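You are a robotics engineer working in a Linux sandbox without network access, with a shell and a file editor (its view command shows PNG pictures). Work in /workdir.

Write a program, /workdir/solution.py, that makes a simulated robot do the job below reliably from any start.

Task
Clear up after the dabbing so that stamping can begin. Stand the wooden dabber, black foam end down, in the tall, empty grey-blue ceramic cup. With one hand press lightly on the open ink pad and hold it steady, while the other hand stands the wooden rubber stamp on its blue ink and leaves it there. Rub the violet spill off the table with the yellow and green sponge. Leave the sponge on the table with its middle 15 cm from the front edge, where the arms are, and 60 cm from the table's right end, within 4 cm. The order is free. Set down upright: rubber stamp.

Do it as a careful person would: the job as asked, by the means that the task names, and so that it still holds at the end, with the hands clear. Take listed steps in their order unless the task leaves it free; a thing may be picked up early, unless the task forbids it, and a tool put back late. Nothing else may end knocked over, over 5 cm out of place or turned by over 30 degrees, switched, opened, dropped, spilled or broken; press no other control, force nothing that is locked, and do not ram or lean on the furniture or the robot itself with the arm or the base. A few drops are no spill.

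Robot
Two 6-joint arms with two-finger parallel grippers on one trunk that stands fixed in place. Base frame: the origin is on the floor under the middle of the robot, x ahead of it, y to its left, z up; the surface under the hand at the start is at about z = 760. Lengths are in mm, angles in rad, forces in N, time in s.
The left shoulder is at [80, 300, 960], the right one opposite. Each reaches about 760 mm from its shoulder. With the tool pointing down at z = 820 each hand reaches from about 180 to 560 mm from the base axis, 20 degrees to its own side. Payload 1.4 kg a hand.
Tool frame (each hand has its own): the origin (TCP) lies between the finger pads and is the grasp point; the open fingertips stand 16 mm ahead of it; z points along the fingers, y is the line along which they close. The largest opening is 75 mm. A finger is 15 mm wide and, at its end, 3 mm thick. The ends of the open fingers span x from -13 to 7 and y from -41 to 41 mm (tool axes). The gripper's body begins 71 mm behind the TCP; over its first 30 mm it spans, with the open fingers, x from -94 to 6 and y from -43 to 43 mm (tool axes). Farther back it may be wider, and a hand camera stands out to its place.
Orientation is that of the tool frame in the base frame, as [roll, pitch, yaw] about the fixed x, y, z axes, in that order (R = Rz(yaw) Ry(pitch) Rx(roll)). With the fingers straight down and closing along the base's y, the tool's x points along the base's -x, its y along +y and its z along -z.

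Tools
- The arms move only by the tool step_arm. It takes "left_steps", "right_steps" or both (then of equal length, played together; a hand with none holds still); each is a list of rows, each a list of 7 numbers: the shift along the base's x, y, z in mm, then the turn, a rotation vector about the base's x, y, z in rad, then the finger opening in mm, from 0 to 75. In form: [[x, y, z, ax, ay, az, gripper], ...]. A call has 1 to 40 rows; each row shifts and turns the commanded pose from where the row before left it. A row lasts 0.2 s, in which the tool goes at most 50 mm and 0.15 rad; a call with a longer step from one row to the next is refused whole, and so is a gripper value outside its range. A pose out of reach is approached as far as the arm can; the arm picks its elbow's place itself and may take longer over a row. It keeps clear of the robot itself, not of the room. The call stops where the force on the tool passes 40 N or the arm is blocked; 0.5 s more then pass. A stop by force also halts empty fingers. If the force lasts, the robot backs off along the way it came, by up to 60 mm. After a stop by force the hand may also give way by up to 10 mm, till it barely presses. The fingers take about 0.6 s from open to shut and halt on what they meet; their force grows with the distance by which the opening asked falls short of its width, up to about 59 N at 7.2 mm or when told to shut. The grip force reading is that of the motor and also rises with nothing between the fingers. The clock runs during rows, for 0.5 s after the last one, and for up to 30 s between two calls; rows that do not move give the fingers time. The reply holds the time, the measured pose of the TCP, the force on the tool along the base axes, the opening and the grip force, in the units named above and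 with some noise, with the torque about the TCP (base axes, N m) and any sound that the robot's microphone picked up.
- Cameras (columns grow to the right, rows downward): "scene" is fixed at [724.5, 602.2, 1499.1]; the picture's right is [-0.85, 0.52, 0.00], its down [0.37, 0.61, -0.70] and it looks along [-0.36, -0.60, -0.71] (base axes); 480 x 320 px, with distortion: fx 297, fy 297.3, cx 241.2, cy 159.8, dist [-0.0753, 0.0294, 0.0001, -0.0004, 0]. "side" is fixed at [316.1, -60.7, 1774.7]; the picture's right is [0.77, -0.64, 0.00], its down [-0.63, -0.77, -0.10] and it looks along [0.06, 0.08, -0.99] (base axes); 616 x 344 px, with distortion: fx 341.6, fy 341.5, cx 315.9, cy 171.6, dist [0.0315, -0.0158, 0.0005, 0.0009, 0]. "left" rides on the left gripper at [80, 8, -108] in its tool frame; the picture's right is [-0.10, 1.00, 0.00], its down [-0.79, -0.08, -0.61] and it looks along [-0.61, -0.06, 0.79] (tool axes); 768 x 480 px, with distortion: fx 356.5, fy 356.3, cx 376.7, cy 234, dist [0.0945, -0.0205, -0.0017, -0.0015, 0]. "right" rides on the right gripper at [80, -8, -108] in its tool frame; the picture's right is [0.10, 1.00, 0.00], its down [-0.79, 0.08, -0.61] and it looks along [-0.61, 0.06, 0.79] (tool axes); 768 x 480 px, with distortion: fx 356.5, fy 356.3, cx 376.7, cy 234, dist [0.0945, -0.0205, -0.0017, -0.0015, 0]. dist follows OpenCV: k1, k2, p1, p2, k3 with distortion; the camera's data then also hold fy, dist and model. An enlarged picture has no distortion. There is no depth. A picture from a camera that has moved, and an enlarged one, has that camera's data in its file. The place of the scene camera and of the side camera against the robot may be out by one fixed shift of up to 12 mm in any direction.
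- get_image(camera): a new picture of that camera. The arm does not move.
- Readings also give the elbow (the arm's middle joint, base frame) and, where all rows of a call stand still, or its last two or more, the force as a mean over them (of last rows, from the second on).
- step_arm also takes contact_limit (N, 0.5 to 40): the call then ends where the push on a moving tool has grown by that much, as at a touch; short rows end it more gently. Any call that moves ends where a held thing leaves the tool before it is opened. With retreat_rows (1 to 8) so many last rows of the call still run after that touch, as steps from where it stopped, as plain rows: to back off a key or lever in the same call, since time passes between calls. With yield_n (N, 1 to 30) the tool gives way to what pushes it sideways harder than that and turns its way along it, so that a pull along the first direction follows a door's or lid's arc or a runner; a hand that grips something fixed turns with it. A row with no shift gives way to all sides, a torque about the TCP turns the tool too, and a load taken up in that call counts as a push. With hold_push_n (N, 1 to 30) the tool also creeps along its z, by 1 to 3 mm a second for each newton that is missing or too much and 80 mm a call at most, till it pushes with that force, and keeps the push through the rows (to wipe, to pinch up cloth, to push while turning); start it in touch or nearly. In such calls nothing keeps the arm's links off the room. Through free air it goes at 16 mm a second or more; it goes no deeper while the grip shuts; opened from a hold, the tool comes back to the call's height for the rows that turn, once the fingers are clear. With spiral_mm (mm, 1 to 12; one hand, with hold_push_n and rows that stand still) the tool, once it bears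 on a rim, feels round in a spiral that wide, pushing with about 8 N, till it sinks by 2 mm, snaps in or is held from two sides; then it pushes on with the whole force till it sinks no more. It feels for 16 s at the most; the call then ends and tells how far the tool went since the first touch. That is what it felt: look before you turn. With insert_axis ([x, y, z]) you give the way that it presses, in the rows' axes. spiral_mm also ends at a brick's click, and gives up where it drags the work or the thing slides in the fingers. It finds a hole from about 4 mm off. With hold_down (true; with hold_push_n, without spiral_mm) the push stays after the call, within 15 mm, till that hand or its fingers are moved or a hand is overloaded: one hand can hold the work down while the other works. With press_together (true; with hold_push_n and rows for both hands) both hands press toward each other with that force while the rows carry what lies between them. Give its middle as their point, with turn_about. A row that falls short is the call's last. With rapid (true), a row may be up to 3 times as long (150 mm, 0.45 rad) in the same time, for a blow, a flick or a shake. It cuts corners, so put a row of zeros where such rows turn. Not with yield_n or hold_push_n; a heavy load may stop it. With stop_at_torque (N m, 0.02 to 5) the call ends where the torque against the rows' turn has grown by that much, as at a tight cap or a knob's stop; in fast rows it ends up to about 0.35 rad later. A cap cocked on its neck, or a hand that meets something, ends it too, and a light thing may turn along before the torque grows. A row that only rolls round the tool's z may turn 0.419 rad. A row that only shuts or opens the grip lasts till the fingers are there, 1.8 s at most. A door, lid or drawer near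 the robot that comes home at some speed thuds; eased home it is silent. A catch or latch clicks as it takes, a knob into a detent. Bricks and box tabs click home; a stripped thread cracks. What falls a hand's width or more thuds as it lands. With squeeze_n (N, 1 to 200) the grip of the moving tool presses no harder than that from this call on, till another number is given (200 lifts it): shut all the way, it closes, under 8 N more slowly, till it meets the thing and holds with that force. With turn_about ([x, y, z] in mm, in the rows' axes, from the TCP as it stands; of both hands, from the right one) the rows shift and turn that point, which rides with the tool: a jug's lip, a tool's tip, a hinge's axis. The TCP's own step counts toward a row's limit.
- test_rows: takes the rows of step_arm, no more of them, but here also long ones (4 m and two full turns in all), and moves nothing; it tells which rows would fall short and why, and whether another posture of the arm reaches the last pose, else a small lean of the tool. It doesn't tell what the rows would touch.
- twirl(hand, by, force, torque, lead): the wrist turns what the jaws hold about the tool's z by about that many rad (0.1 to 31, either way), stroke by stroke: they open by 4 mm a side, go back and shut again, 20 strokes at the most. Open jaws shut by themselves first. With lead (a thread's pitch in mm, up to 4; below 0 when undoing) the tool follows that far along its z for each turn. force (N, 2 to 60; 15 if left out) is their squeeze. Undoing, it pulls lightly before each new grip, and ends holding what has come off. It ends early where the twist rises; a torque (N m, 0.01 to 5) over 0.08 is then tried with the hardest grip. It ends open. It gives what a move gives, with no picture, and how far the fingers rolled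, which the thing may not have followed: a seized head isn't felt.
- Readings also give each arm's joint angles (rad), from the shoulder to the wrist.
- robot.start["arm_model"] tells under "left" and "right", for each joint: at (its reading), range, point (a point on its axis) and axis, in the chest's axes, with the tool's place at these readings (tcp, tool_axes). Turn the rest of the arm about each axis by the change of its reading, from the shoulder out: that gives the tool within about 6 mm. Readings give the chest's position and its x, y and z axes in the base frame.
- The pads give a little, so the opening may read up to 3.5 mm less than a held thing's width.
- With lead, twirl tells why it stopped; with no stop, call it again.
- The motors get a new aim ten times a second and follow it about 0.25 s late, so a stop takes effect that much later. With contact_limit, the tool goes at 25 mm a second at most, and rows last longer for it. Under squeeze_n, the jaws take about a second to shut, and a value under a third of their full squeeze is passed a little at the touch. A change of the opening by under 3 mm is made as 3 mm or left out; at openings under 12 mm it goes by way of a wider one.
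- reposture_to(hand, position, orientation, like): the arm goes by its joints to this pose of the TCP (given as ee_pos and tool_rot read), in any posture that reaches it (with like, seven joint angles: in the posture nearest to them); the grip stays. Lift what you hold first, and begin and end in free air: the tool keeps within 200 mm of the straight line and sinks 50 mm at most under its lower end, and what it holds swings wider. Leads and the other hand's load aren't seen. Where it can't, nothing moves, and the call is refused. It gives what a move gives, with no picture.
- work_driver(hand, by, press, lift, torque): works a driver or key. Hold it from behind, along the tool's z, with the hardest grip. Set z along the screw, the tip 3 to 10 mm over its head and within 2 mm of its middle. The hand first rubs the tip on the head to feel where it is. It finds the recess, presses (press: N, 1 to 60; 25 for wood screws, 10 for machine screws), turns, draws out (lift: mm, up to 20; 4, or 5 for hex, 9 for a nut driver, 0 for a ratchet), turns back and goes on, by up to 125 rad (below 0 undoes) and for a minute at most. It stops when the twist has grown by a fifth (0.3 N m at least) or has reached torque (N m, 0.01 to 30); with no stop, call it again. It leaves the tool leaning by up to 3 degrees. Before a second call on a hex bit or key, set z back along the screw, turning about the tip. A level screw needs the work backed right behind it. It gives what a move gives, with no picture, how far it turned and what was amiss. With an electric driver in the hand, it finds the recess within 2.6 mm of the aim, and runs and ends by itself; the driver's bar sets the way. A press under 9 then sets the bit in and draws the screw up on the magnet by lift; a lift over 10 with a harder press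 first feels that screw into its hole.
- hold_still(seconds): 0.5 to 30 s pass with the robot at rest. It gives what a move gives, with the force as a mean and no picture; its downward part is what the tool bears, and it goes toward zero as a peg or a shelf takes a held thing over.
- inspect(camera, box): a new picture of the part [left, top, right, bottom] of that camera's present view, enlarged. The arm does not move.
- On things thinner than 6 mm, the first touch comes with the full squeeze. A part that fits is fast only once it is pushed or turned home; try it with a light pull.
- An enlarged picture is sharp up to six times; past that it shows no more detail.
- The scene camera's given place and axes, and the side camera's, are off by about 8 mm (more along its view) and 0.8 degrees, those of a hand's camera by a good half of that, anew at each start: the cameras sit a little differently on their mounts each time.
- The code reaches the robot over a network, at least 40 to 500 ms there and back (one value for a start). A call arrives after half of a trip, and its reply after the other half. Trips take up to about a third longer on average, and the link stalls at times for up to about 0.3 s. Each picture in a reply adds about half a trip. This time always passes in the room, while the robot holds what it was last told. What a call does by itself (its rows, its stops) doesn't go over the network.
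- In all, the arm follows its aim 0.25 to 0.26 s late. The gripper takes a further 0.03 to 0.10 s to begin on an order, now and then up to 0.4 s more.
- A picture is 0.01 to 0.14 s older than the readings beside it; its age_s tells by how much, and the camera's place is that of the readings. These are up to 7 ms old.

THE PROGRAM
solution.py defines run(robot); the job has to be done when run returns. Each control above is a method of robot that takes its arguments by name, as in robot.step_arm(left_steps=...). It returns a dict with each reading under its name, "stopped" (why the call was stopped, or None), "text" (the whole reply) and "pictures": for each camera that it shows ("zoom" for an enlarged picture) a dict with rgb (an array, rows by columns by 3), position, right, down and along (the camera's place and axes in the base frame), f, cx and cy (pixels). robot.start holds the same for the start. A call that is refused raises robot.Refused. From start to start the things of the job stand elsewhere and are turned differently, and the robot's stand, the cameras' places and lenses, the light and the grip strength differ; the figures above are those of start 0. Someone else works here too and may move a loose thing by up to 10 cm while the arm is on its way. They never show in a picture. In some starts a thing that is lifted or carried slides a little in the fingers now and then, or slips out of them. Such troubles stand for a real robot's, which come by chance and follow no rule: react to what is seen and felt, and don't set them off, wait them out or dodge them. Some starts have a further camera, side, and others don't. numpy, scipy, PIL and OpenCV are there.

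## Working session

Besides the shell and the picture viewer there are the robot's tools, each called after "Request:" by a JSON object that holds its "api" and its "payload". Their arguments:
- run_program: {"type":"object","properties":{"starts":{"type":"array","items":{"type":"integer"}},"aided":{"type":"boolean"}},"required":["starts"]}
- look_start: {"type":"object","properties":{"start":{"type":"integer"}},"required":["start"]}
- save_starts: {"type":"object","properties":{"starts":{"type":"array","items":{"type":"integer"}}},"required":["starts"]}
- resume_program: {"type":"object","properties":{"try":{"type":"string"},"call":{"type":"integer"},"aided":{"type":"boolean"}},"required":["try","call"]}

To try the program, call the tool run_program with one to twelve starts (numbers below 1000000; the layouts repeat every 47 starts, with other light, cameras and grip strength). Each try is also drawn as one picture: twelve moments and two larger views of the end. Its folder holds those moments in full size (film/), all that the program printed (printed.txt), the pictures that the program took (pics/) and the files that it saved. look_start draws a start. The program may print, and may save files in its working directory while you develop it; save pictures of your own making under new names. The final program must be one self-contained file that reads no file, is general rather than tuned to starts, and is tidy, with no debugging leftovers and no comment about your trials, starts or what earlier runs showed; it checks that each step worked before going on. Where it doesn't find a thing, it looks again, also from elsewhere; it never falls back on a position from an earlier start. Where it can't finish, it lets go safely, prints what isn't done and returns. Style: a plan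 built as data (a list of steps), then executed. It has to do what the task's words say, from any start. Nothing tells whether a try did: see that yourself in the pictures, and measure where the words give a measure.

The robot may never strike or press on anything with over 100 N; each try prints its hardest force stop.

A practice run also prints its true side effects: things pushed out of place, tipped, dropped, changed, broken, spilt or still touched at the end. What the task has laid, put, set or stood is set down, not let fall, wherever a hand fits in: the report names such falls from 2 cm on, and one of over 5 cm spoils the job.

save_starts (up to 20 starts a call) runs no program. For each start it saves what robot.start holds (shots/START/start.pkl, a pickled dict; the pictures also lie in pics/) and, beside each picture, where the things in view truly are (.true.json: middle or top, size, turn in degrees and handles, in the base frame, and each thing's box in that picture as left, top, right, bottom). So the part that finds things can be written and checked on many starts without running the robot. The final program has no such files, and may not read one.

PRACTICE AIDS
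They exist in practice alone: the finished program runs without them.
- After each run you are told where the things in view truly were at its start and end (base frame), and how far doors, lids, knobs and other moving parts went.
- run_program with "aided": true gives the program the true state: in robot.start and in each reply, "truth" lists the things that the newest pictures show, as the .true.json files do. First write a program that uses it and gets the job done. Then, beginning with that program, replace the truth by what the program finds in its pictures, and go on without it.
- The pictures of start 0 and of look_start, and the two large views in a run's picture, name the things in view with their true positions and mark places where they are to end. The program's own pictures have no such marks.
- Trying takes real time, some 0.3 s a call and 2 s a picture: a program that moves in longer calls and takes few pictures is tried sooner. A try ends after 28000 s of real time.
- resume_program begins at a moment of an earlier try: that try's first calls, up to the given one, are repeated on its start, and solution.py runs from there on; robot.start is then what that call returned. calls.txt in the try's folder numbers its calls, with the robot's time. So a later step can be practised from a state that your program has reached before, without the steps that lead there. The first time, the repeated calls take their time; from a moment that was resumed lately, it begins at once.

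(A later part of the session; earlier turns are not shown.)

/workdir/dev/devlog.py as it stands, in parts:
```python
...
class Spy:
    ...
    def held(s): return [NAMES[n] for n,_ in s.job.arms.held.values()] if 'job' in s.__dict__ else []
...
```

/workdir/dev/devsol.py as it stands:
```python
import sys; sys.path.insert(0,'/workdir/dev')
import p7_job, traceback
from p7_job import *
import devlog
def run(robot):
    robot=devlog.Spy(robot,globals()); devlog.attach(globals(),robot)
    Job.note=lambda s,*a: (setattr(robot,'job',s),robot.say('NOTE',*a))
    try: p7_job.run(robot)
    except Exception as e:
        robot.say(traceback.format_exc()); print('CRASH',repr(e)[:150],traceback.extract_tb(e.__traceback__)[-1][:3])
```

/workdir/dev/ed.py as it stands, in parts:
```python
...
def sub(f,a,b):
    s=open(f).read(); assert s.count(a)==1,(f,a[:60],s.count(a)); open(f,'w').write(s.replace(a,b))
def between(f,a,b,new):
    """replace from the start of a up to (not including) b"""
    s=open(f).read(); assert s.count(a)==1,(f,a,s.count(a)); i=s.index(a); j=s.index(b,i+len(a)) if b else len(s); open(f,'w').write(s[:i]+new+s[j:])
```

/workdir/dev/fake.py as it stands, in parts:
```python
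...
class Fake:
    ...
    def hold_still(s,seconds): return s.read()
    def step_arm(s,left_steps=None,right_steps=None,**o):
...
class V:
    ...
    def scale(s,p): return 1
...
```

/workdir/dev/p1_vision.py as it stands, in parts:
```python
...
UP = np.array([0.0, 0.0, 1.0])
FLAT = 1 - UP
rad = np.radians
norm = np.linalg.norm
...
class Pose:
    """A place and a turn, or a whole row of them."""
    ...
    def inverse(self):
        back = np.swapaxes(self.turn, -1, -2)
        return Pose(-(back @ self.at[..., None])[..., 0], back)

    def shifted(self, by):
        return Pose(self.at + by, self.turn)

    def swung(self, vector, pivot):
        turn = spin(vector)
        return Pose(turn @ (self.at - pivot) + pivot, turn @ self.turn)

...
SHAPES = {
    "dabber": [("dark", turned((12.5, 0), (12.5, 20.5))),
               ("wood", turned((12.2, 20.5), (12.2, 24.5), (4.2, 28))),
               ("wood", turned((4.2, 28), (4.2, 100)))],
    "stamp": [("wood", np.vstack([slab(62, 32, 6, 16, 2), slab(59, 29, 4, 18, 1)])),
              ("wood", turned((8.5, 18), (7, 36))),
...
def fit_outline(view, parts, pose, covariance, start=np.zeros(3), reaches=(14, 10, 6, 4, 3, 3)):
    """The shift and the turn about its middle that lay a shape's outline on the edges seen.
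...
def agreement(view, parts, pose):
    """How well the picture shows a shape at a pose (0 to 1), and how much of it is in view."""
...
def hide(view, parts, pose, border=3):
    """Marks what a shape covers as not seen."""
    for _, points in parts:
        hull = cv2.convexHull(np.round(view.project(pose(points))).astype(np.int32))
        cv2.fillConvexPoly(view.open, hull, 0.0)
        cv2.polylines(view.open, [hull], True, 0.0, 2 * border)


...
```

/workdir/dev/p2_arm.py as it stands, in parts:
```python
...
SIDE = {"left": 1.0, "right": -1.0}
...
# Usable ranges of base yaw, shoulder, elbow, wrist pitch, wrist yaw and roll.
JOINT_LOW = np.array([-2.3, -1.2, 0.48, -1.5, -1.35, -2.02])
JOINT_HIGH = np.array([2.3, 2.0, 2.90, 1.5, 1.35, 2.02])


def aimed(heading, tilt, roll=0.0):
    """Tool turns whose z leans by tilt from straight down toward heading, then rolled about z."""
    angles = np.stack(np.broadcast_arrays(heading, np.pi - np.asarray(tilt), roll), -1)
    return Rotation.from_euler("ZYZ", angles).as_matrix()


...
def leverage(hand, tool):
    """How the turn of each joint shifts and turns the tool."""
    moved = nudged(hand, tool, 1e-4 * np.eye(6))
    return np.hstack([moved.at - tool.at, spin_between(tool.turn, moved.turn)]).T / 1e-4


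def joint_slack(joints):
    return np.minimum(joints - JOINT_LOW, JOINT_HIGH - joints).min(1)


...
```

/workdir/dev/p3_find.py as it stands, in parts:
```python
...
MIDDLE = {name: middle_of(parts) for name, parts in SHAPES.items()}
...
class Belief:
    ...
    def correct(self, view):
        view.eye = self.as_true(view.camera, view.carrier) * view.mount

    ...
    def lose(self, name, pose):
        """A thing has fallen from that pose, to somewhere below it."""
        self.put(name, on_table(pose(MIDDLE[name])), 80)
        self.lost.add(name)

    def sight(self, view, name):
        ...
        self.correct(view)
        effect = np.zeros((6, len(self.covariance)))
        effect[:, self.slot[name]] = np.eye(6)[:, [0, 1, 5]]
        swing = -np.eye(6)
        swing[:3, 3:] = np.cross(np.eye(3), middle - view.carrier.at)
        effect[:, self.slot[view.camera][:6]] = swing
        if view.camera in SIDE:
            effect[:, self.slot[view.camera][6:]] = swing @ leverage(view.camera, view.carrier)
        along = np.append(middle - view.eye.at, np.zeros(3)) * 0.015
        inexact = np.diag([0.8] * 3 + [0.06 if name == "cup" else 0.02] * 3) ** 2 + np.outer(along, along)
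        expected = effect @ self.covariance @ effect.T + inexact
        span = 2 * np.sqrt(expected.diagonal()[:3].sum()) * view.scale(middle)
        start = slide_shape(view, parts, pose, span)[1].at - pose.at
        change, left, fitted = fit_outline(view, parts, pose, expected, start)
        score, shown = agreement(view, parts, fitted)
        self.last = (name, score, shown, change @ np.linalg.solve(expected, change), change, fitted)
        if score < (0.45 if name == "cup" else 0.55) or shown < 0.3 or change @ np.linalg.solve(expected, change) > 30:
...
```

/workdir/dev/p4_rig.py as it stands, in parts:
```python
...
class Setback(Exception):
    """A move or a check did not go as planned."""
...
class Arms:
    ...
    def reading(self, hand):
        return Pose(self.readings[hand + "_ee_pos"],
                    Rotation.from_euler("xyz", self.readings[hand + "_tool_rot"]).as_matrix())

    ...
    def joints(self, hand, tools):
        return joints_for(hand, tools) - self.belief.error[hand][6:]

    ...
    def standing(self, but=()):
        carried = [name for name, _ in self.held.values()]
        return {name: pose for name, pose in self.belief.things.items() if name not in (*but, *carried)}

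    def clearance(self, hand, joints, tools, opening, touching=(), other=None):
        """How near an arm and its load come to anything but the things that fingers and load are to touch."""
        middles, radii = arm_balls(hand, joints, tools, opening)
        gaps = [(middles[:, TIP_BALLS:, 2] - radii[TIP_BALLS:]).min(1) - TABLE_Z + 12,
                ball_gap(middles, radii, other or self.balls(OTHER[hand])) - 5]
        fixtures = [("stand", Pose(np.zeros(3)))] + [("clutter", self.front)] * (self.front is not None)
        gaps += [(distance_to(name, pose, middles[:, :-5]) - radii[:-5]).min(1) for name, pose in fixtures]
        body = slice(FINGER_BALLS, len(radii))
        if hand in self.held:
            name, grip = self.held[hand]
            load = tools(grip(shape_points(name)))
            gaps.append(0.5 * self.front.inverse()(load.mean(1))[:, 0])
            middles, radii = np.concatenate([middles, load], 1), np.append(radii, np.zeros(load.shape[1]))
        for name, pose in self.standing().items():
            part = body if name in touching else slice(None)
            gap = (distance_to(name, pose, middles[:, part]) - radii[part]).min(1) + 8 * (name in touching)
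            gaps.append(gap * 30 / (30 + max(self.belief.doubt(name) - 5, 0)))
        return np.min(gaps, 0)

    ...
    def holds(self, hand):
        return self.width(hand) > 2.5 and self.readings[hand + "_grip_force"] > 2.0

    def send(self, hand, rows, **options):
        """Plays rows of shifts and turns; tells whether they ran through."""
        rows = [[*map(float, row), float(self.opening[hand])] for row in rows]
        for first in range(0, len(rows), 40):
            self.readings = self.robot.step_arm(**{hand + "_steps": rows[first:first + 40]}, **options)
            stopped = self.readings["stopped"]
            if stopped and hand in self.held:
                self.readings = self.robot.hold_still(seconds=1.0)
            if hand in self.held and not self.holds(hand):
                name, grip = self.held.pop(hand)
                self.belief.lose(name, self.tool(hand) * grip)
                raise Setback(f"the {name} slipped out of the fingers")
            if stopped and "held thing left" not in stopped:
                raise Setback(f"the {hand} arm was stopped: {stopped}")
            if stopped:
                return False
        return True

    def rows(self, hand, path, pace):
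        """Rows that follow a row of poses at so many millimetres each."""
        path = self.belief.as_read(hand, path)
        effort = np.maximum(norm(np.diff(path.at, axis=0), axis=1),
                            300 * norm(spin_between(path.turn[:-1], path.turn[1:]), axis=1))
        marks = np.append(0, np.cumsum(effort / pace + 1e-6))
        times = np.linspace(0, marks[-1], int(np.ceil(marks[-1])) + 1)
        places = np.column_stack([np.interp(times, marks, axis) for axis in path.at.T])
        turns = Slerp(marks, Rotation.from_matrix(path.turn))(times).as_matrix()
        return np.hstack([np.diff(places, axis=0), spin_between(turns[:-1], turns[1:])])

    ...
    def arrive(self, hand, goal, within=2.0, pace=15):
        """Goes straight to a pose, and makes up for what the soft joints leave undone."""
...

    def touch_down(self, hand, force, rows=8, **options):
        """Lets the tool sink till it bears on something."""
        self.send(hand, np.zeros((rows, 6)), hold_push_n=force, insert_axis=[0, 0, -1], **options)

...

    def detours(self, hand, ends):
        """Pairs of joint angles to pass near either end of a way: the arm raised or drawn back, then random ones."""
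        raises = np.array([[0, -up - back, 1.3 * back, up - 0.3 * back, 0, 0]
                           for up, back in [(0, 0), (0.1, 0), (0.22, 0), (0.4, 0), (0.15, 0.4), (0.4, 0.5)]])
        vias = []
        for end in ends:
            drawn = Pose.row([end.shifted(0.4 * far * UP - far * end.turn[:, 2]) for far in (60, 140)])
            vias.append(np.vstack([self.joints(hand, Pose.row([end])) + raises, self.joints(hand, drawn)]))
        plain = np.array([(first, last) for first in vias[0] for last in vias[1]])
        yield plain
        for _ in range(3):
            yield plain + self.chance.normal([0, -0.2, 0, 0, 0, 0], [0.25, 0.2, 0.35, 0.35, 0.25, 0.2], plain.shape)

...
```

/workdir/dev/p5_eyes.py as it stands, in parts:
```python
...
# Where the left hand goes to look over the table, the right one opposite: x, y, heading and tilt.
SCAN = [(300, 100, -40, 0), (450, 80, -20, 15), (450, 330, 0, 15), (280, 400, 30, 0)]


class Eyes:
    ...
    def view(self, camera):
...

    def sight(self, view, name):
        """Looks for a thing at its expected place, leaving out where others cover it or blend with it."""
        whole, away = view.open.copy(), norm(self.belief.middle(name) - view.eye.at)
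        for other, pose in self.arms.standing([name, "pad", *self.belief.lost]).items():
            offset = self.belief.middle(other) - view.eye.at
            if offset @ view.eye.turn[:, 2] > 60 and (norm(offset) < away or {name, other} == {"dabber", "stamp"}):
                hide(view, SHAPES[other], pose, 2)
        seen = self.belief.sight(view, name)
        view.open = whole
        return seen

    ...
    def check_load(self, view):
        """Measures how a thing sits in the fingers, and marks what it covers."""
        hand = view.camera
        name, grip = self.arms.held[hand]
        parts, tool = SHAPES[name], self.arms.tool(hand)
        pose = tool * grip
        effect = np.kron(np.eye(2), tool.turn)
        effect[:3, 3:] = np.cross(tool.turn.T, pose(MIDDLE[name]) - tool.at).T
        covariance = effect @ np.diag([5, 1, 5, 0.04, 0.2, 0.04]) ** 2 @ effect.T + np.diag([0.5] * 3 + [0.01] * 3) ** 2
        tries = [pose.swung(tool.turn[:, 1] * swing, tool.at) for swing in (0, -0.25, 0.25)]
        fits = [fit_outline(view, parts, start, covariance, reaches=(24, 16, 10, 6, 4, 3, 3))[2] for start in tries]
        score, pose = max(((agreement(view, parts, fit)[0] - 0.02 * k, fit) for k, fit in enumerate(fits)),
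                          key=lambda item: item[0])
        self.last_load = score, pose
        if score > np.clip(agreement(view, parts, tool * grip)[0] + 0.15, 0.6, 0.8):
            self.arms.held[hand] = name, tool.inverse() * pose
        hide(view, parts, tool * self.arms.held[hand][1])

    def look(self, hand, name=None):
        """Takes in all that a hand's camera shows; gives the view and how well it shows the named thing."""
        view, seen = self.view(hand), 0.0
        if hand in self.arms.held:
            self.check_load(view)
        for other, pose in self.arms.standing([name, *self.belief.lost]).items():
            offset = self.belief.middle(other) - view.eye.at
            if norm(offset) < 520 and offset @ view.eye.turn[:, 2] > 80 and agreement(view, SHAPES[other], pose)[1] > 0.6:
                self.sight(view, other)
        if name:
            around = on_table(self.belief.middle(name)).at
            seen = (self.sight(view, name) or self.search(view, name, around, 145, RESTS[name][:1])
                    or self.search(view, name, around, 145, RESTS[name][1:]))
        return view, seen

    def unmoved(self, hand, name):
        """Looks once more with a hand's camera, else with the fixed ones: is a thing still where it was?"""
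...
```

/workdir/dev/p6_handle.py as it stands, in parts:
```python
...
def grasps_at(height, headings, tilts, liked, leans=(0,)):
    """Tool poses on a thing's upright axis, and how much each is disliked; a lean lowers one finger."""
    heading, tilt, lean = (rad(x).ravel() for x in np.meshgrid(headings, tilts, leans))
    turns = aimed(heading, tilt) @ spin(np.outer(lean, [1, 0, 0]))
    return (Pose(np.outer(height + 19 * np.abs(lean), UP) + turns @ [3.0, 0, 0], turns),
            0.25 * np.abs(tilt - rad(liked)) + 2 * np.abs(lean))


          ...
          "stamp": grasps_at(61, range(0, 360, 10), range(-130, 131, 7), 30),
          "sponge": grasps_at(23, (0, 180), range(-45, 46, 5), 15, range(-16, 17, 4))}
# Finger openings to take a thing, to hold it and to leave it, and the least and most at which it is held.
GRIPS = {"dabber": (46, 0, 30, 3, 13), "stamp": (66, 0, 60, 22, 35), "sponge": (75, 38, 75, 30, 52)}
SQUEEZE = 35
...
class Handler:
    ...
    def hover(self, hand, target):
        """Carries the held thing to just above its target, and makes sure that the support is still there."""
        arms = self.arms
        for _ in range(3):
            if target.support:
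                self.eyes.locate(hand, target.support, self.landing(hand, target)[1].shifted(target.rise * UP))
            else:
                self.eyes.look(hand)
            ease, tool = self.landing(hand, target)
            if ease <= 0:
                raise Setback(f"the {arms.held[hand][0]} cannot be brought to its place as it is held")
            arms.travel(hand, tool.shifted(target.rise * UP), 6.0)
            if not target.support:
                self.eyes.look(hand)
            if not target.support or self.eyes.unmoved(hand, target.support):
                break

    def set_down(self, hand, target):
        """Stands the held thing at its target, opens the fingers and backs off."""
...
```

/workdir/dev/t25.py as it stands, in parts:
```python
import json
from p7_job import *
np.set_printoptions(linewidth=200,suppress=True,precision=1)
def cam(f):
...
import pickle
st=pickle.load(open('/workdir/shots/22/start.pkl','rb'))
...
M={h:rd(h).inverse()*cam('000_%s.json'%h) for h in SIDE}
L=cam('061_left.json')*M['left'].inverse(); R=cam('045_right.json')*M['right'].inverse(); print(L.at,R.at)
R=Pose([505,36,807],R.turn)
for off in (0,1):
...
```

```bash
cd /workdir/dev; sed -i 's/061_left/073_left/; s/045_right/053_right/' t25.py; python3 t25.py
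```

```text
[579.8  21.5 896.2] [496.6  26.2 838.4]
left [[579.8  21.5 896.2]] [[-25.9  61.8  33.3  54.3 -14.4  24.7]]
right [[505.  36. 807.]] [[ 45.   46.8 108.2 -27.4 -41.4  93.3]]
76.5 -41 [546.2  22.4 937.4] 13.0 -17 [461.7 -22.4 890.7] 17.0
77.6 -41 [546.2  22.4 937.4] 13.0 -20 [457.1   9.1 878.6] 17.0
79.2 -63 [569.1   9.2 882.1] 2.5 -42 [488.9   1.2 840.5] 9.0
79.2 -47 [553.6  19.6 920.2] 9.0 -17 [461.7 -22.4 890.7] 17.0
left [[564.3  30.  878.7]] [[-25.9  64.1  31.1  59.7 -13.7  23.1]]
right [[504.7  23.3 786.4]] [[ 43.7  48.1 107.3 -24.  -40.1  89.5]]
66.3 -47 [540.5  26.3 905. ] 9.0 -20 [462.    2.1 863. ] 17.0
66.8 -63 [552.6  18.  865.2] 2.5 -42 [491.6  -8.6 823.9] 9.0
67.8 -41 [534.7  28.2 922.9] 13.0 -20 [462.    2.1 863. ] 17.0
67.8 -53 [545.   24.6 888.9] 5.0 -20 [462.    2.1 863. ] 17.0
```

```bash
cd /workdir/runs/018_start32; grep -E "NOTE|look |stopped| NO " log.txt | grep -v "dabber NO" | sed 's/cam \[[^]]*\] \[[^]]*\]//' | cut -c1-150 | head -100
```

```text
   0.0 #0 NOTE STEP find the things
   7.1 #12 look 1 left None 0.00  
   7.1 #13 look 2 right None 0.00  
   7.1 #15 NOTE STEP stand the dabber in the cup
  17.3 #17 look 3 right dabber 0.93  
  21.0 #20 look 4 right dabber 0.38  
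  30.7 #27 NOTE moved varnish dabber [ 4. -1.  1.] to [416. 107. 811.] tilt 0
  36.0 #31 look 5 right cup 0.79  load 0.71 at [71.   0.1 51. ] axis [-82.9  -0.1 -55.9] err [-0.5 -1.3  2.2]
  40.0 #34 look 6 right None 0.00  load 0.40 at [71.   0.1 51. ] axis [-82.9  -0.1 -55.9] err [-1.3  0.3  1.3]
  40.0 #34     sight right cup NO [0.0, 0.0, 0.0] [0. 0. 0.] err [5.5 3.  0.5] tilt 0
  42.8 #36     sight right cup NO [0.06, 0.98, 13.04] [ -5.3 -15.1  -0.8] err [ 43.3 138.    0.5] tilt 0
  42.8 #36     sight right cup NO [0.26, 0.73, 5.73] [-4.7  0.3 -4.5] err [ -3.8 189.5   0.5] tilt 0
  42.8 #36 look 7 right cup 0.00  load 0.81 at [70.6  0.1 51.9] axis [-82.3  -0.  -56.8] err [-2.3  1.5  1.5]
  45.5 #38     sight right pad NO [0.44, 0.44, 1.29] [ 0.5  0.9 -0.7] err [1.4 6.  0. ] tilt 0
  45.5 #38     sight right cup NO [0.28, 0.87, 34.27] [-10.8  -2.  -12.1] err [ 43.4 138.    0.5] tilt 0
  45.5 #38     sight right cup NO [0.29, 0.85, 6.67] [ 4.9  6.2 -7.3] err [ 20.  116.5   0.5] tilt 0
  45.5 #38 look 8 right cup 0.00  load 0.82 at [70.8  0.1 51.1] axis [-82.6  -0.  -56.4] err [-1.7 -0.6  0.6]
  50.8 #40     sight scene cup NO [0.12, 1.0, 18.32] [ 7.8 18.1  0.1] err [ 43.4 138.    0.5] tilt 0
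  55.9 #44 look 9 right cup 0.86  load 0.65 at [70.8  0.1 51.1] axis [-82.6  -0.  -56.4] err [-1.2 -0.   2.8]
  59.3 #46 look 10 right None 0.00  load 0.50 at [70.8  0.1 51.1] axis [-82.6  -0.  -56.4] err [-0.5 -2.5  3.2]
  59.3 #46     sight right cup NO [0.0, 0.0, 0.0] [0. 0. 0.] err [3.4 5.4 0.5] tilt 0
  61.9 #48     sight right cup NO [0.06, 0.95, 10.91] [ -4.8 -15.8  -2.2] err [ 39.1 130.9   0.5] tilt 0
  61.9 #48     sight right cup NO [0.25, 0.71, 5.54] [-4.2 -1.9 -4.1] err [ -7.  185.3   0.5] tilt 0
  61.9 #48 look 11 right cup 0.00  load 0.81 at [70.4  0.  52.1] axis [-82.    0.  -57.2] err [-2.8  2.8  1.6]
  64.6 #50     sight right pad NO [0.48, 0.45, 1.47] [ 0.6 -0.4 -0.7] err [-0.   7.3  0. ] tilt 0
  64.6 #50     sight right cup NO [0.3, 0.9, 27.69] [-12.4   1.2  -9.3] err [ 39.  130.8   0.5] tilt 0
  64.6 #50     sight right cup NO [0.27, 0.9, 6.99] [ 5.6 14.  -7.5] err [ 15.2 115.5   0.5] tilt 0
  64.6 #50 look 12 right cup 0.00  load 0.71 at [70.4  0.  52.1] axis [-82.    0.  -57.2] err [-2.9  1.   0.3]
  69.7 #52     sight scene cup NO [0.11, 1.0, 24.08] [11.3 27.2  0.6] err [ 39.  130.8   0.5] tilt 0
  74.9 #56 look 13 right cup 0.86  load 0.65 at [70.4  0.  52.1] axis [-82.    0.  -57.2] err [-2.4  2.4  2.9]
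  78.2 #58 look 14 right None 0.00  load 0.36 at [70.4  0.  52.1] axis [-82.    0.  -57.2] err [-0.9  0.7  3.3]
  78.2 #58     sight right cup NO [0.0, 0.0, 0.0] [0. 0. 0.] err [1.9 6.7 0.5] tilt 0
  92.6 #68 look 15 right cup 0.65  
  92.6 #68 NOTE wood in cup 132.93489635848974
  92.6 #68 NOTE STEP stand the stamp on the held pad
  96.7 #69 NOTE press right 0.5352636398421404 True [-58.5 -69.6  25.5]
 101.3 #71 look 16 right pad 0.98  
 104.7 #74 look 17 right None 0.00  
 109.4 #76 NOTE moved ink pad [4. 2. 0.] to [721. 123. 768.] tilt 0
 109.4 #76 NOTE pressed [ 1.3  0.9 -1.2]
 109.4 #76 NOTE hold -44.998080544241134 -61.42988454076209 15.150131875537 [-5.8, -3.4, 5.0]
 112.3 #77 NOTE moved ink pad [4. 2. 0.] to [725. 125. 768.] tilt 0
 112.3 #78 look 18 left stamp 0.92  
 115.5 #79 NOTE moved ink pad [3. 1. 0.] to [728. 126. 768.] tilt 0
 116.5 #81 look 19 left stamp 0.71  
 124.5 #86 NOTE moved rubber stamp [ 2. -3.  1.] to [531. 193. 800.] tilt 3
 131.9 #89 look 20 left pad 0.75  load 0.82 at [53.6  2.3 29.7] axis [-92.2  -6.  -38.2] err [-4.3  4.9 -3.8]
 131.9 #89 NOTE SETBACK the stamp cannot be brought to its place as it is held
 133.9 #90 NOTE moved ink pad [-9. -5.  0.] to [719. 122. 768.] tilt 0
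 141.3 #95     sight left pad NO [0.98, 0.77, 37.51] [-7.7 -4.8 -0.7] err [-3.2  8.2  0. ] tilt 0
 141.3 #95 look 21 left None 0.00  load 0.90 at [53.7  2.6 28.5] axis [-92.2  -5.5 -38.4] err [-10.    2.3  -3.2]
 146.1 #98 look 22 left None 0.00  load 0.82 at [54.1  3.2 27. ] axis [-92.6  -6.1 -37.2] err [-4.1  4.6  0.4]
 161.3 #106 NOTE CHECK FAILED
 161.3 #106 NOTE press left -9.0 True False
 161.3 #106 NOTE SETBACK the pad cannot be held while the stamp is stood on it
 161.3 #108 NOTE CHECK FAILED
 161.3 #108 NOTE press left -9.0 True False
 161.3 #108 NOTE SETBACK the pad cannot be held while the stamp is stood on it
 161.3 #110 NOTE CHECK FAILED
 161.3 #110 NOTE press left -9.0 True False
 161.3 #110 NOTE SETBACK the pad cannot be held while the stamp is stood on it
 161.3 #112 NOTE CHECK FAILED
 161.3 #112 NOTE press left -9.0 True False
 161.3 #112 NOTE SETBACK the pad cannot be held while the stamp is stood on it
 161.3 #114 NOTE CHECK FAILED
 161.3 #114 NOTE STEP measure the table's right front corner
 161.3 #116 NOTE front 1123.1385555267334 [384.   -1.9 760. ] 0.6000000000000031
 161.3 #116 NOTE end scene 302.5820251464844 0.22182075545345015 [ 462.5 -815.6  760. ]
 161.3 #116 NOTE end side 0.0 -1.1368683772161603e-13 [ 462.5 -815.8  760. ]
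 161.3 #116 NOTE corner (array([ 392.5, -816.3,  760. ]), array([ 536.3, -214.8,  760. ]))
 161.3 #116 NOTE STEP rub the spill off
 161.3 #118 NOTE stains scene [1692, 1608, 46804]
 161.3 #120 NOTE stains side [1656, 1560, 47640]
 171.8 #122 look 23 right None 0.00  
 171.8 #122 NOTE stains right [1664, 1876, 42092]
 177.8 #125 look 24 right sponge 0.84  
 179.7 #127 look 25 right sponge 1.00  
 188.3 #133   r 5 [0. 0. 0.] -> [ 432.6 -223.2  784.6] F [2.3 0.4 2.9] w 38.0 9.3 {'squeeze_n': 35} stopped in row 5 (right hand): the held thing left
 189.9 #135 look 26 right None 0.00  load 0.48 at [ 9.4  0.  19.7] axis [-43.2  -0.  -90.2] err [-1.9  7.8  4. ]
 189.9 #135 NOTE rub [1.  0.9 0.2 0.  0.3 0.7 0.8 0.  0.  0.  0.  0.  0.  0.  0.  0.  0.  0.  0.  0.  0.  0.  0.  0.7]
 278.6 #187 look 27 right None 0.00  load 0.51 at [ 9.4  0.  19.7] axis [-43.2  -0.  -90.2] err [-5.8  7.6  2.7]
 281.2 #189 look 28 right None 0.00  load 0.54 at [ 9.4  0.  19.7] axis [-43.2  -0.  -90.2] err [-4.9  5.9  1.7]
 295.2 #199 NOTE stains scene [0, 16, 48008]
 295.2 #201 NOTE stains side [0, 32, 48564]
 300.7 #203 look 29 left None 0.00  
 300.7 #203 NOTE stains left [0, 192, 41408]
 308.9 #206 look 30 right None 0.00  
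 308.9 #206 NOTE stains right [0, 4, 45552]
 313.1 #207 NOTE left 0 16
 313.1 #207 NOTE CHECK FAILED
 313.1 #207 NOTE SETBACK the sponge is out of reach
 313.1 #211 NOTE stains scene [0, 1072, 38300]
 313.1 #213 NOTE stains side [0, 452, 36328]
 319.1 #215 look 31 left None 0.00  
 319.1 #215 NOTE stains left [0, 1100, 35064]
 326.0 #218 look 32 right None 0.00  
 326.0 #218 NOTE stains right [0, 1028, 37640]
 329.4 #219 NOTE left 0 181
 329.4 #219 NOTE CHECK FAILED
 329.4 #219 NOTE SETBACK the sponge is out of reach
```

View /workdir/runs/018_start32/film.png

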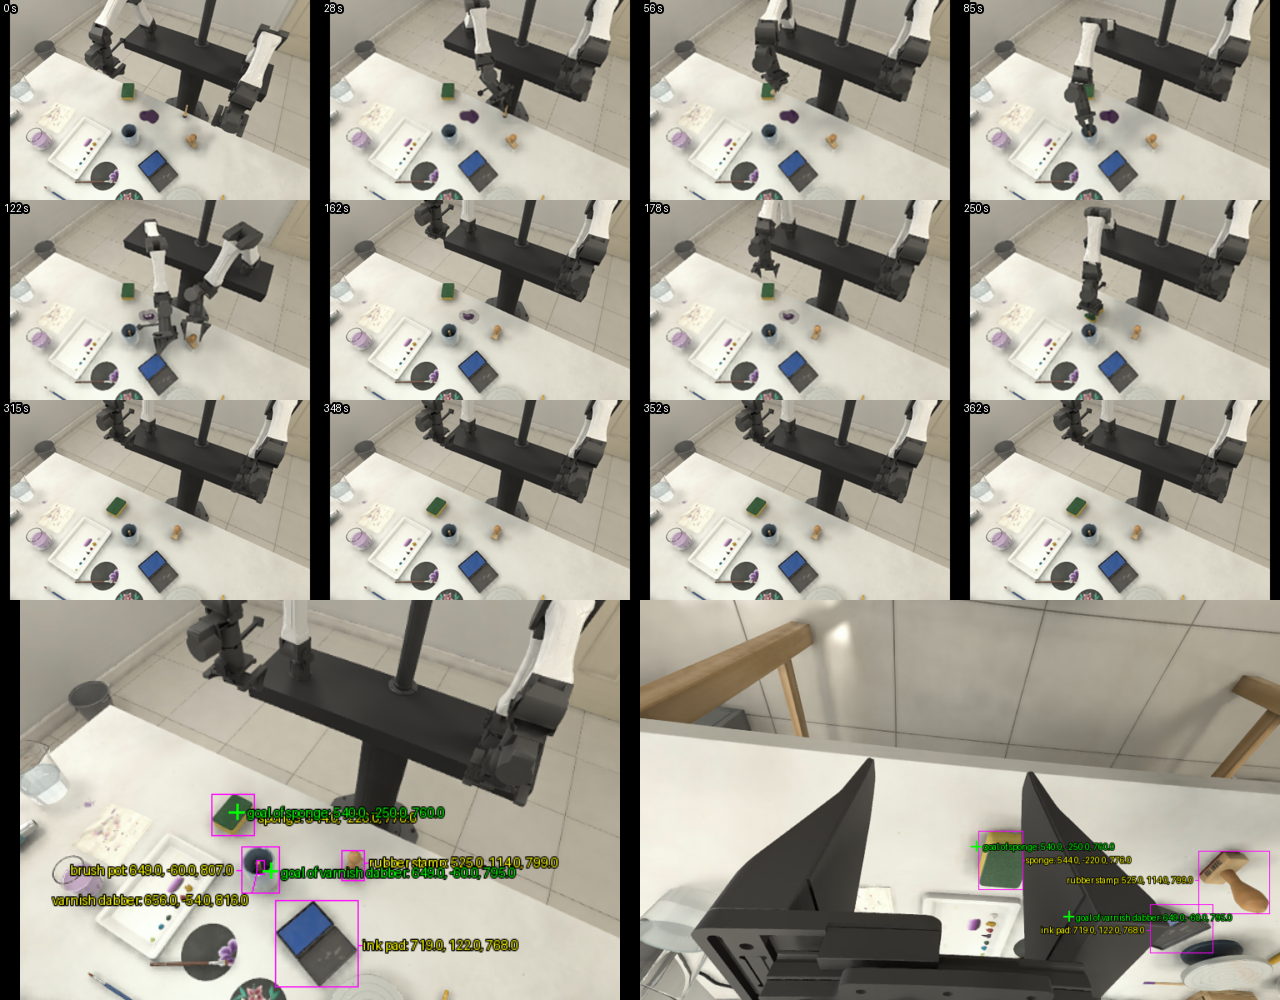

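```bash
cd /workdir/runs/018_start32; python3 -c "
import cv2
im=cv2.imread('stains.png'); print(im.shape); cv2.imwrite('/workdir/dev/v.png',im[:,:169*11])"; cd /workdir/shots; for s in $(ls | sort -n); do ls $s/pics 2>/dev/null| grep -q side || echo -n "$s "; done; echo; ls | wc -l; ls 0 0/pics; cat /workdir/dev/fake.py /workdir/dev/fk
```

```text
(339, 3211, 3)

47
0:
pics
start.pkl

0/pics:
000_left.json
000_left.png
000_left.true.json
000_right.json
000_right.png
000_right.true.json
000_scene.json
000_scene.png
000_scene.true.json
000_side.json
000_side.png
000_side.true.json
# development only: kinematic stand-in for the robot and the eyes, to test the planning
import sys,time,pickle,io,contextlib
import p7_job
from p7_job import *
np.set_printoptions(linewidth=200,suppress=True,precision=1)
LAY=pickle.load(open('/workdir/dev/lay.pkl','rb'))
WID={'dabber':8,'stamp':30,'sponge':39}
class Fake:
    class Refused(Exception): pass
    def __init__(s,lay,rng,move=0,drop=None):
        s.W={n:Pose(*p) for n,p in lay['things'].items()}; s.blot=lay['blot']; s.front=Pose(*lay['front']); s.corner=Pose(*lay['corner'])
        s.T={h:Pose([397,300*SIDE[h],886],aimed(0,0)) for h in SIDE}; s.w=dict.fromkeys(SIDE,75.); s.held={}; s.t=0; s.n=0; s.rng=rng; s.wet=True; s.drop=drop; s.log=[]
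        for _ in range(move): s.shove(rng.choice(list(s.W)))
        s.start=s.read()
    def free(s,n,p):
        pts=p(shape_points(n)); f=s.front.inverse()(pts)
        return f[:,0].min()>10 and f[:,0].max()<420 and all(distance_to(o,q,pts).min()>6 for o,q in s.W.items() if o!=n) and norm((s.blot-p.at)[:,:2],axis=1).min()>30
    def shove(s,n):
        for _ in range(50):
            p=s.W[n].swung(UP*s.rng.uniform(-.4,.4),s.W[n].at).shifted(level(np.array(s.rng.uniform(0,7)))*s.rng.uniform(40,100))
            if s.free(n,p): s.W[n]=p; return
    def read(s):
        r=dict(stopped=None,time=s.t,pictures={})
        for h in SIDE:
            r[h+'_ee_pos']=s.T[h].at; r[h+'_tool_rot']=Rotation.from_matrix(s.T[h].turn).as_euler('xyz'); r[h+'_grip_width']=s.w[h]; r[h+'_grip_force']=20*(h in s.held); r[h+'_ft_force']=[0,0,5]
        return r
    def hold_still(s,seconds): return s.read()
    def step_arm(s,left_steps=None,right_steps=None,**o):
        h='left' if left_steps else 'right'; rows=np.array(left_steps or right_steps); s.n+=1; s.t+=.7+.2*len(rows)
        assert len(rows)<=40 and norm(rows[:,:3],axis=1).max()<=50 and norm(rows[:,3:6],axis=1).max()<=.15
        for r in rows:
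            s.T[h]=Pose(s.T[h].at+r[:3],spin(r[3:6])@s.T[h].turn)
            if h in s.held:
                n,g=s.held[h]; s.W[n]=s.T[h]*g
                if s.drop==n and s.W[n].at[2]>800 and s.rng.random()<.08:
                    for _ in range(30):
                        p=on_table(s.W[n].at+s.rng.normal(0,30,3),s.rng.uniform(0,7))*RESTS[n][s.rng.integers(1,len(RESTS[n]))][0]
                        if s.free(n,p): s.W[n]=p; del s.held[h]; s.drop=None; break
        w=rows[-1,6]
        if 'hold_push_n' in o and not rows[:,:3].any():
            if h in s.held:
                n,g=s.held[h]; s.T[h]=s.T[h].shifted(-UP*(10 if len(rows)==20 else 14)); s.W[n]=s.T[h]*g
                if len(rows)==20: s.wet=False
            else: s.T[h]=s.T[h].shifted(-UP*12*('hold_down' in o))
        if 'squeeze_n' in o:
            n=min(WID,key=lambda n:distance_to(n,s.W[n],s.T[h].at[None])[0])
            if distance_to(n,s.W[n],s.T[h].at[None])[0]<14: s.held[h]=n,s.T[h].inverse()*s.W[n]
        if h in s.held and w>WID[s.held[h][0]]+5: del s.held[h]
        s.w[h]=WID[s.held[h][0]] if h in s.held else w
        return s.read()
class V:
    def __init__(s,c): s.camera=c; s.open=None
    def scale(s,p): return 1
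def einit(s,robot,belief,arms):
    s.robot,s.belief,s.arms=robot,belief,arms; s.fixed=['scene']
    s.mount={h:Pose([80,8*SIDE[h],-108]) for h in SIDE}
def know(s):
    for n,p in R.W.items():
        if n not in [x for x,_ in s.arms.held.values()] and not(n=='dabber' and norm((p.at-R.W['cup'].at)[:2])<20): s.belief.put(n,p,2.5); s.belief.lost.discard(n)
Eyes.__init__=einit; Eyes.view=lambda s,c:V(c); Eyes.zoom=lambda s,v,p:v
Eyes.look=lambda s,h,n=None:(know(s),(V(h),1.))[1]; Eyes.survey=lambda s,n,scan=True:(know(s),[])[1]; Eyes.unmoved=lambda s,h,n:True
p7_job.hide=lambda *a:None
R=None
def edge(views,frame,across,along,turns):
    if abs(wrap(frame.yaw-R.front.yaw))<1: return 1000,R.front
    if views[0].camera not in SIDE and not R.seen_end: return 0,frame
    return 300,Pose(R.corner.at,frame.turn)
p7_job.find_edge=edge; p7_job.find_spill=lambda v,a:R.blot
def stains(v,area):
    m=(norm(area[...,None,:2]-R.blot[::9,:2],axis=-1).min(-1)<4)&R.wet; return m,m,np.ones(m.shape,bool)
p7_job.find_stains=stains
Job.wood_in_cup=lambda s,v: 100*(norm((R.W['dabber'].at-R.W['cup'].at)[:2])<20)
def trial(k,seed=0,move=0,drop=None,verbose=False):
    global R
    R=Fake(LAY[k],np.random.default_rng(seed*100+k),move,drop); R.seen_end=k==35 or seed%2; notes=[]
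    Job.note=lambda s,*a: notes.append(a) or (verbose and sys.__stdout__.write('%d %s\n'%(R.t,a)))
    out=io.StringIO(); t=time.process_time()
    with contextlib.redirect_stdout(out):
        try: p7_job.run(R)
        except Setback as e: print('CRASH',e)
    pr=[a for a in notes if a[0]=='press']
    ok=[norm((R.W['dabber'].at-R.W['cup'].at)[:2])<10,norm(R.W['stamp'].at-R.W['pad'](INK))<12,not R.wet,norm((R.W['sponge'](MIDDLE['sponge'])-R.corner([150,600,0]))[:2])<15]
    return all(ok) and not out.getvalue(),'%d/%d %s t%d cpu%d %s %s'%(k,seed,''.join('-+'[int(x)] for x in ok),R.t,time.process_time()-t,' '.join('%s%.1f%s%s'%(a[1][0],a[2],'' if a[3] else 'I',np.round(a[4][:2]).astype(int) if a[4] is not False else '') for a in pr),'; '.join(dict.fromkeys(x.split(': ')[-1] for x in out.getvalue().splitlines())))
if __name__=='__main__':
    import argparse,multiprocessing as mp
    p=argparse.ArgumentParser(); p.add_argument('k',type=int,nargs='*'); p.add_argument('-s',type=int,default=0); p.add_argument('-m',type=int,default=0); p.add_argument('-d'); p.add_argument('-v',action='store_true'); p.add_argument('-a',action='store_true'); a=p.parse_args()
    jobs=[(k,a.s,a.m,a.d,a.v) for k in a.k or range(47)]
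    res=mp.Pool(2).starmap(trial,jobs,1) if len(jobs)>1 else [trial(*jobs[0])]
    for ok,t in res:
        if a.a or not ok: print(t)
    print(sum(ok for ok,_ in res),'of',len(res))
#!/bin/bash
export OMP_NUM_THREADS=1 OPENBLAS_NUM_THREADS=1; cd /workdir/dev; python3 fake.py "$@" > fk.out 2>&1; if grep -q Traceback fk.out; then sed -n '/^"""$/,/^"""$/p' fk.out | tail -8; tail -4 fk.out; else cut -c1-230 fk.out; fi
```

View /workdir/dev/v.png

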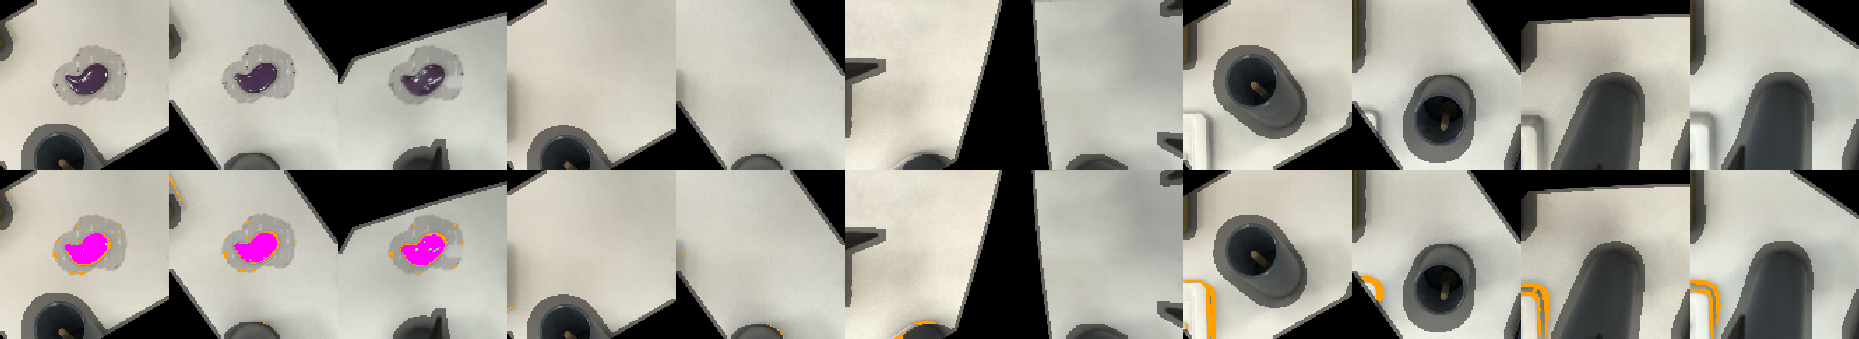

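```bash
cd /workdir/dev; mkdir -p bak/b19; cp p*.py fake.py bak/b19/; cp devsol.py ../solution.py; cat > e1.py <<'EOF'
from ed import *
# arm
sub('p2_arm.py',"JOINT_LOW = np.array([-2.3, -1.2, 0.48, -1.5, -1.35, -2.02])\nJOINT_HIGH = np.array([2.3, 2.0, 2.90, 1.5, 1.35, 2.02])\n",
'''# The elbow stays bent, as its friction reads as a large force when it is straight.
JOINT_LOW = np.array([-2.3, -1.2, 0.66, -1.5, -1.35, -2.02])
JOINT_HIGH = np.array([2.3, 2.0, 2.90, 1.5, 1.35, 2.02])
SOFTNESS = np.array([1, 1, 1, 8, 8, 8])
''')
sub('p2_arm.py',"def joint_slack(",'''def sinking(hand, tool):
    """The shift, 1 mm deep, to command for a push straight down: the soft joints give way aslant."""
    levers = leverage(hand, tool)[:3]
    give = (levers * SOFTNESS) @ levers[2]
    return -give / give[2]


def joint_slack(''')
# rig
between('p4_rig.py',"    def send(","    def rows(",'''    def send(self, hand, rows, **options):
        """Plays rows of shifts and turns; tells whether they ran through."""
        rows = [[*map(float, row), float(self.opening[hand])] for row in rows]
        for first in range(0, len(rows), 40):
            self.readings = self.robot.step_arm(**{hand + "_steps": rows[first:first + 40]}, **options)
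            stopped = self.readings["stopped"]
            if stopped and self.held:
                self.readings = self.robot.hold_still(seconds=1.0)
            self.check_grips()
            if stopped and "held thing left" not in stopped:
                raise Setback(f"the {hand} arm was stopped: {stopped}")
            if stopped:
                return False
        return True

    def check_grips(self):
        for hand in [hand for hand in self.held if not self.holds(hand)]:
            name, grip = self.held.pop(hand)
            self.belief.lose(name, self.tool(hand) * grip)
            raise Setback(f"the {name} slipped out of the fingers")

''')
between('p4_rig.py',"    def touch_down(","    def detours(",'''    def touch_down(self, hand, force, rows=8, way=-UP, **options):
        """Lets the tool sink till it bears on something."""
        self.send(hand, np.zeros((rows, 6)), hold_push_n=force, insert_axis=(way / norm(way)).tolist(), **options)

    def bear_on(self, hand, tool, force, rows, **options):
        """Lands the tool at a pose, and presses straight down there."""
        way = sinking(hand, tool)
        self.arrive(hand, tool.shifted(-12 * way), 2.5, 8)
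        self.touch_down(hand, force, rows, way, **options)

    def lift_off(self, hand):
        tool = self.tool(hand)
        self.arrive(hand, tool.shifted(-30 * sinking(hand, tool)), 25, 6)
        self.arrive(hand, tool.shifted(40 * UP), 14, 10)

    def drag(self, hand, places, force):
        """Drags the tool, pressed down, from place to place; in the end takes the strain off the soft joints."""
        strain = np.zeros(3)

        def push(shift, pace):
            count = int(norm(shift) / pace) + 1
            return self.send(hand, np.tile(np.append(shift / count, np.zeros(3)), (count, 1)))

        for place in places:
            for share in (1.0, 0.85, 0.85):
                before = self.reading(hand).at
                shift = share * (place - self.tool(hand).at) * FLAT
                if norm(shift) < 9 or norm(strain + shift * 0.2) > 70:
                    break
                through = push(shift, 9)
                strain = (strain + shift - (self.reading(hand).at - before)) * FLAT * through
                if not through or self.tool(hand).at[2] > place[2] + 9:
                    self.touch_down(hand, force, 5, sinking(hand, self.tool(hand)))
        push(-strain, 15)

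    def rise(self, hand, by):
        self.arrive(hand, self.tool(hand).shifted(by * UP), 0.35 * by, by / 4)

''')
sub('p4_rig.py',"OTHER[hand])) - 5]","OTHER[hand])) - 10]")
# belief
between('p3_find.py',"    def sight(","        along = np.append(",'''    def effect(self, view, point):
        """How the errors of a view's camera shift and turn what it shows at a point."""
        effect = np.zeros((6, len(self.covariance)))
        swing = -np.eye(6)
        swing[:3, 3:] = np.cross(np.eye(3), point - view.carrier.at)
        effect[:, self.slot[view.camera][:6]] = swing
        if view.camera in SIDE:
            effect[:, self.slot[view.camera][6:]] = swing @ leverage(view.camera, view.carrier)
        return effect

    def variance(self, view, point, way):
        """How unsure a view leaves the place of a point on the table, along a way."""
        ray = point - view.eye.at
        effect = (way - UP * (way @ ray) / ray[2]) @ self.effect(view, point)[:3]
        return effect @ self.covariance @ effect + (norm(ray) / ray[2] / view.scale(point)) ** 2

    def sight(self, view, name):
        """Looks for a thing where it is expected; if it is there, takes that in and tells how well it was seen."""
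        parts, pose, middle = SHAPES[name], self.things[name], self.middle(name)
        self.correct(view)
        effect = self.effect(view, middle)
        effect[:, self.slot[name]] = np.eye(6)[:, [0, 1, 5]]
''')
# eyes
sub('p5_eyes.py',"SCAN = [(300, 100, -40, 0), (450, 80, -20, 15), (450, 330, 0, 15), (280, 400, 30, 0)]\n",
'''SCAN = [(300, 100, -40, 0), (450, 80, -20, 15), (450, 330, 0, 15), (280, 400, 30, 0)]
ALIKE = [{"dabber", "stamp"}, {"cup", "pad"}]
''')
between('p5_eyes.py','''        for other, pose in self.arms.standing([name, "pad", *self.belief.lost])''',"                hide(view, SHAPES[other]",
'''        for other, pose in self.arms.standing([name, *self.belief.lost]).items():
            offset = self.belief.middle(other) - view.eye.at
            covers = other != "pad" and norm(offset) < away
            if offset @ view.eye.turn[:, 2] > 60 and (covers or {name, other} in ALIKE):
''')
between('p5_eyes.py',"        effect = np.kron(np.eye(2), tool.turn)","        hide(view, parts, tool * self.arms.held",
'''        effect = np.kron(np.eye(2), tool.turn)
        effect[:3, 3:] = np.cross(tool.turn.T, pose(MIDDLE[name]) - tool.at).T
        loose = effect @ np.diag([3, 1, 3, 0.04, 0.2, 0.04]) ** 2 @ effect.T + np.diag([0.5, 0.5, 4] + [0.01] * 3) ** 2
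        along = np.append(pose(MIDDLE[name]) - view.eye.at, np.zeros(3)) * 0.05
        apparent = loose + np.outer(along, along)
        fits = []
        for swing in (0, -0.25, 0.25):
            start = pose.swung(tool.turn[:, 1] * swing, tool.at)
            change, _, fit = fit_outline(view, parts, start, apparent, reaches=(24, 16, 10, 6, 4, 3, 3))
            change = loose @ np.linalg.solve(apparent, change)
            fits.append((agreement(view, parts, fit)[0] - 0.1 * abs(swing),
                         start.swung(change[3:], start(MIDDLE[name])).shifted(change[:3])))
        score, pose = max(fits, key=lambda item: item[0])
        self.last_load = score, pose
        if score > np.clip(agreement(view, parts, tool * grip)[0] + 0.15, 0.6, 0.8):
            self.arms.held[hand] = name, tool.inverse() * pose
''')
# handler
sub('p6_handle.py','grasps_at(23, (0, 180)','grasps_at(24, (0, 180)')
sub('p6_handle.py','"sponge": (75, 38, 75, 30, 52)','"sponge": (75, 24, 75, 17, 40)')
sub('p6_handle.py','''            if not target.support or self.eyes.unmoved(hand, target.support):
                break
''','''            if not target.support or self.eyes.unmoved(hand, target.support):
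                return
        raise Setback(f"the {target.support} is not where it was seen")
''')
EOF
python3 e1.py; sed -i "s/'sponge':39/'sponge':26/" fake.py; python3 -c "
from p7_job import *
for t in (0,15,30,45,60): print(t,sinking('right',Pose([350+5*t,-300,780],aimed(0,rad(t)))).round(2))"
```

```text
0 [-0.2 -0.  -1. ]
15 [-1.12 -0.   -1.  ]
30 [-1.1 -0.  -1. ]
45 [-0.86 -0.   -1.  ]
60 [-0.63 -0.   -1.  ]
```

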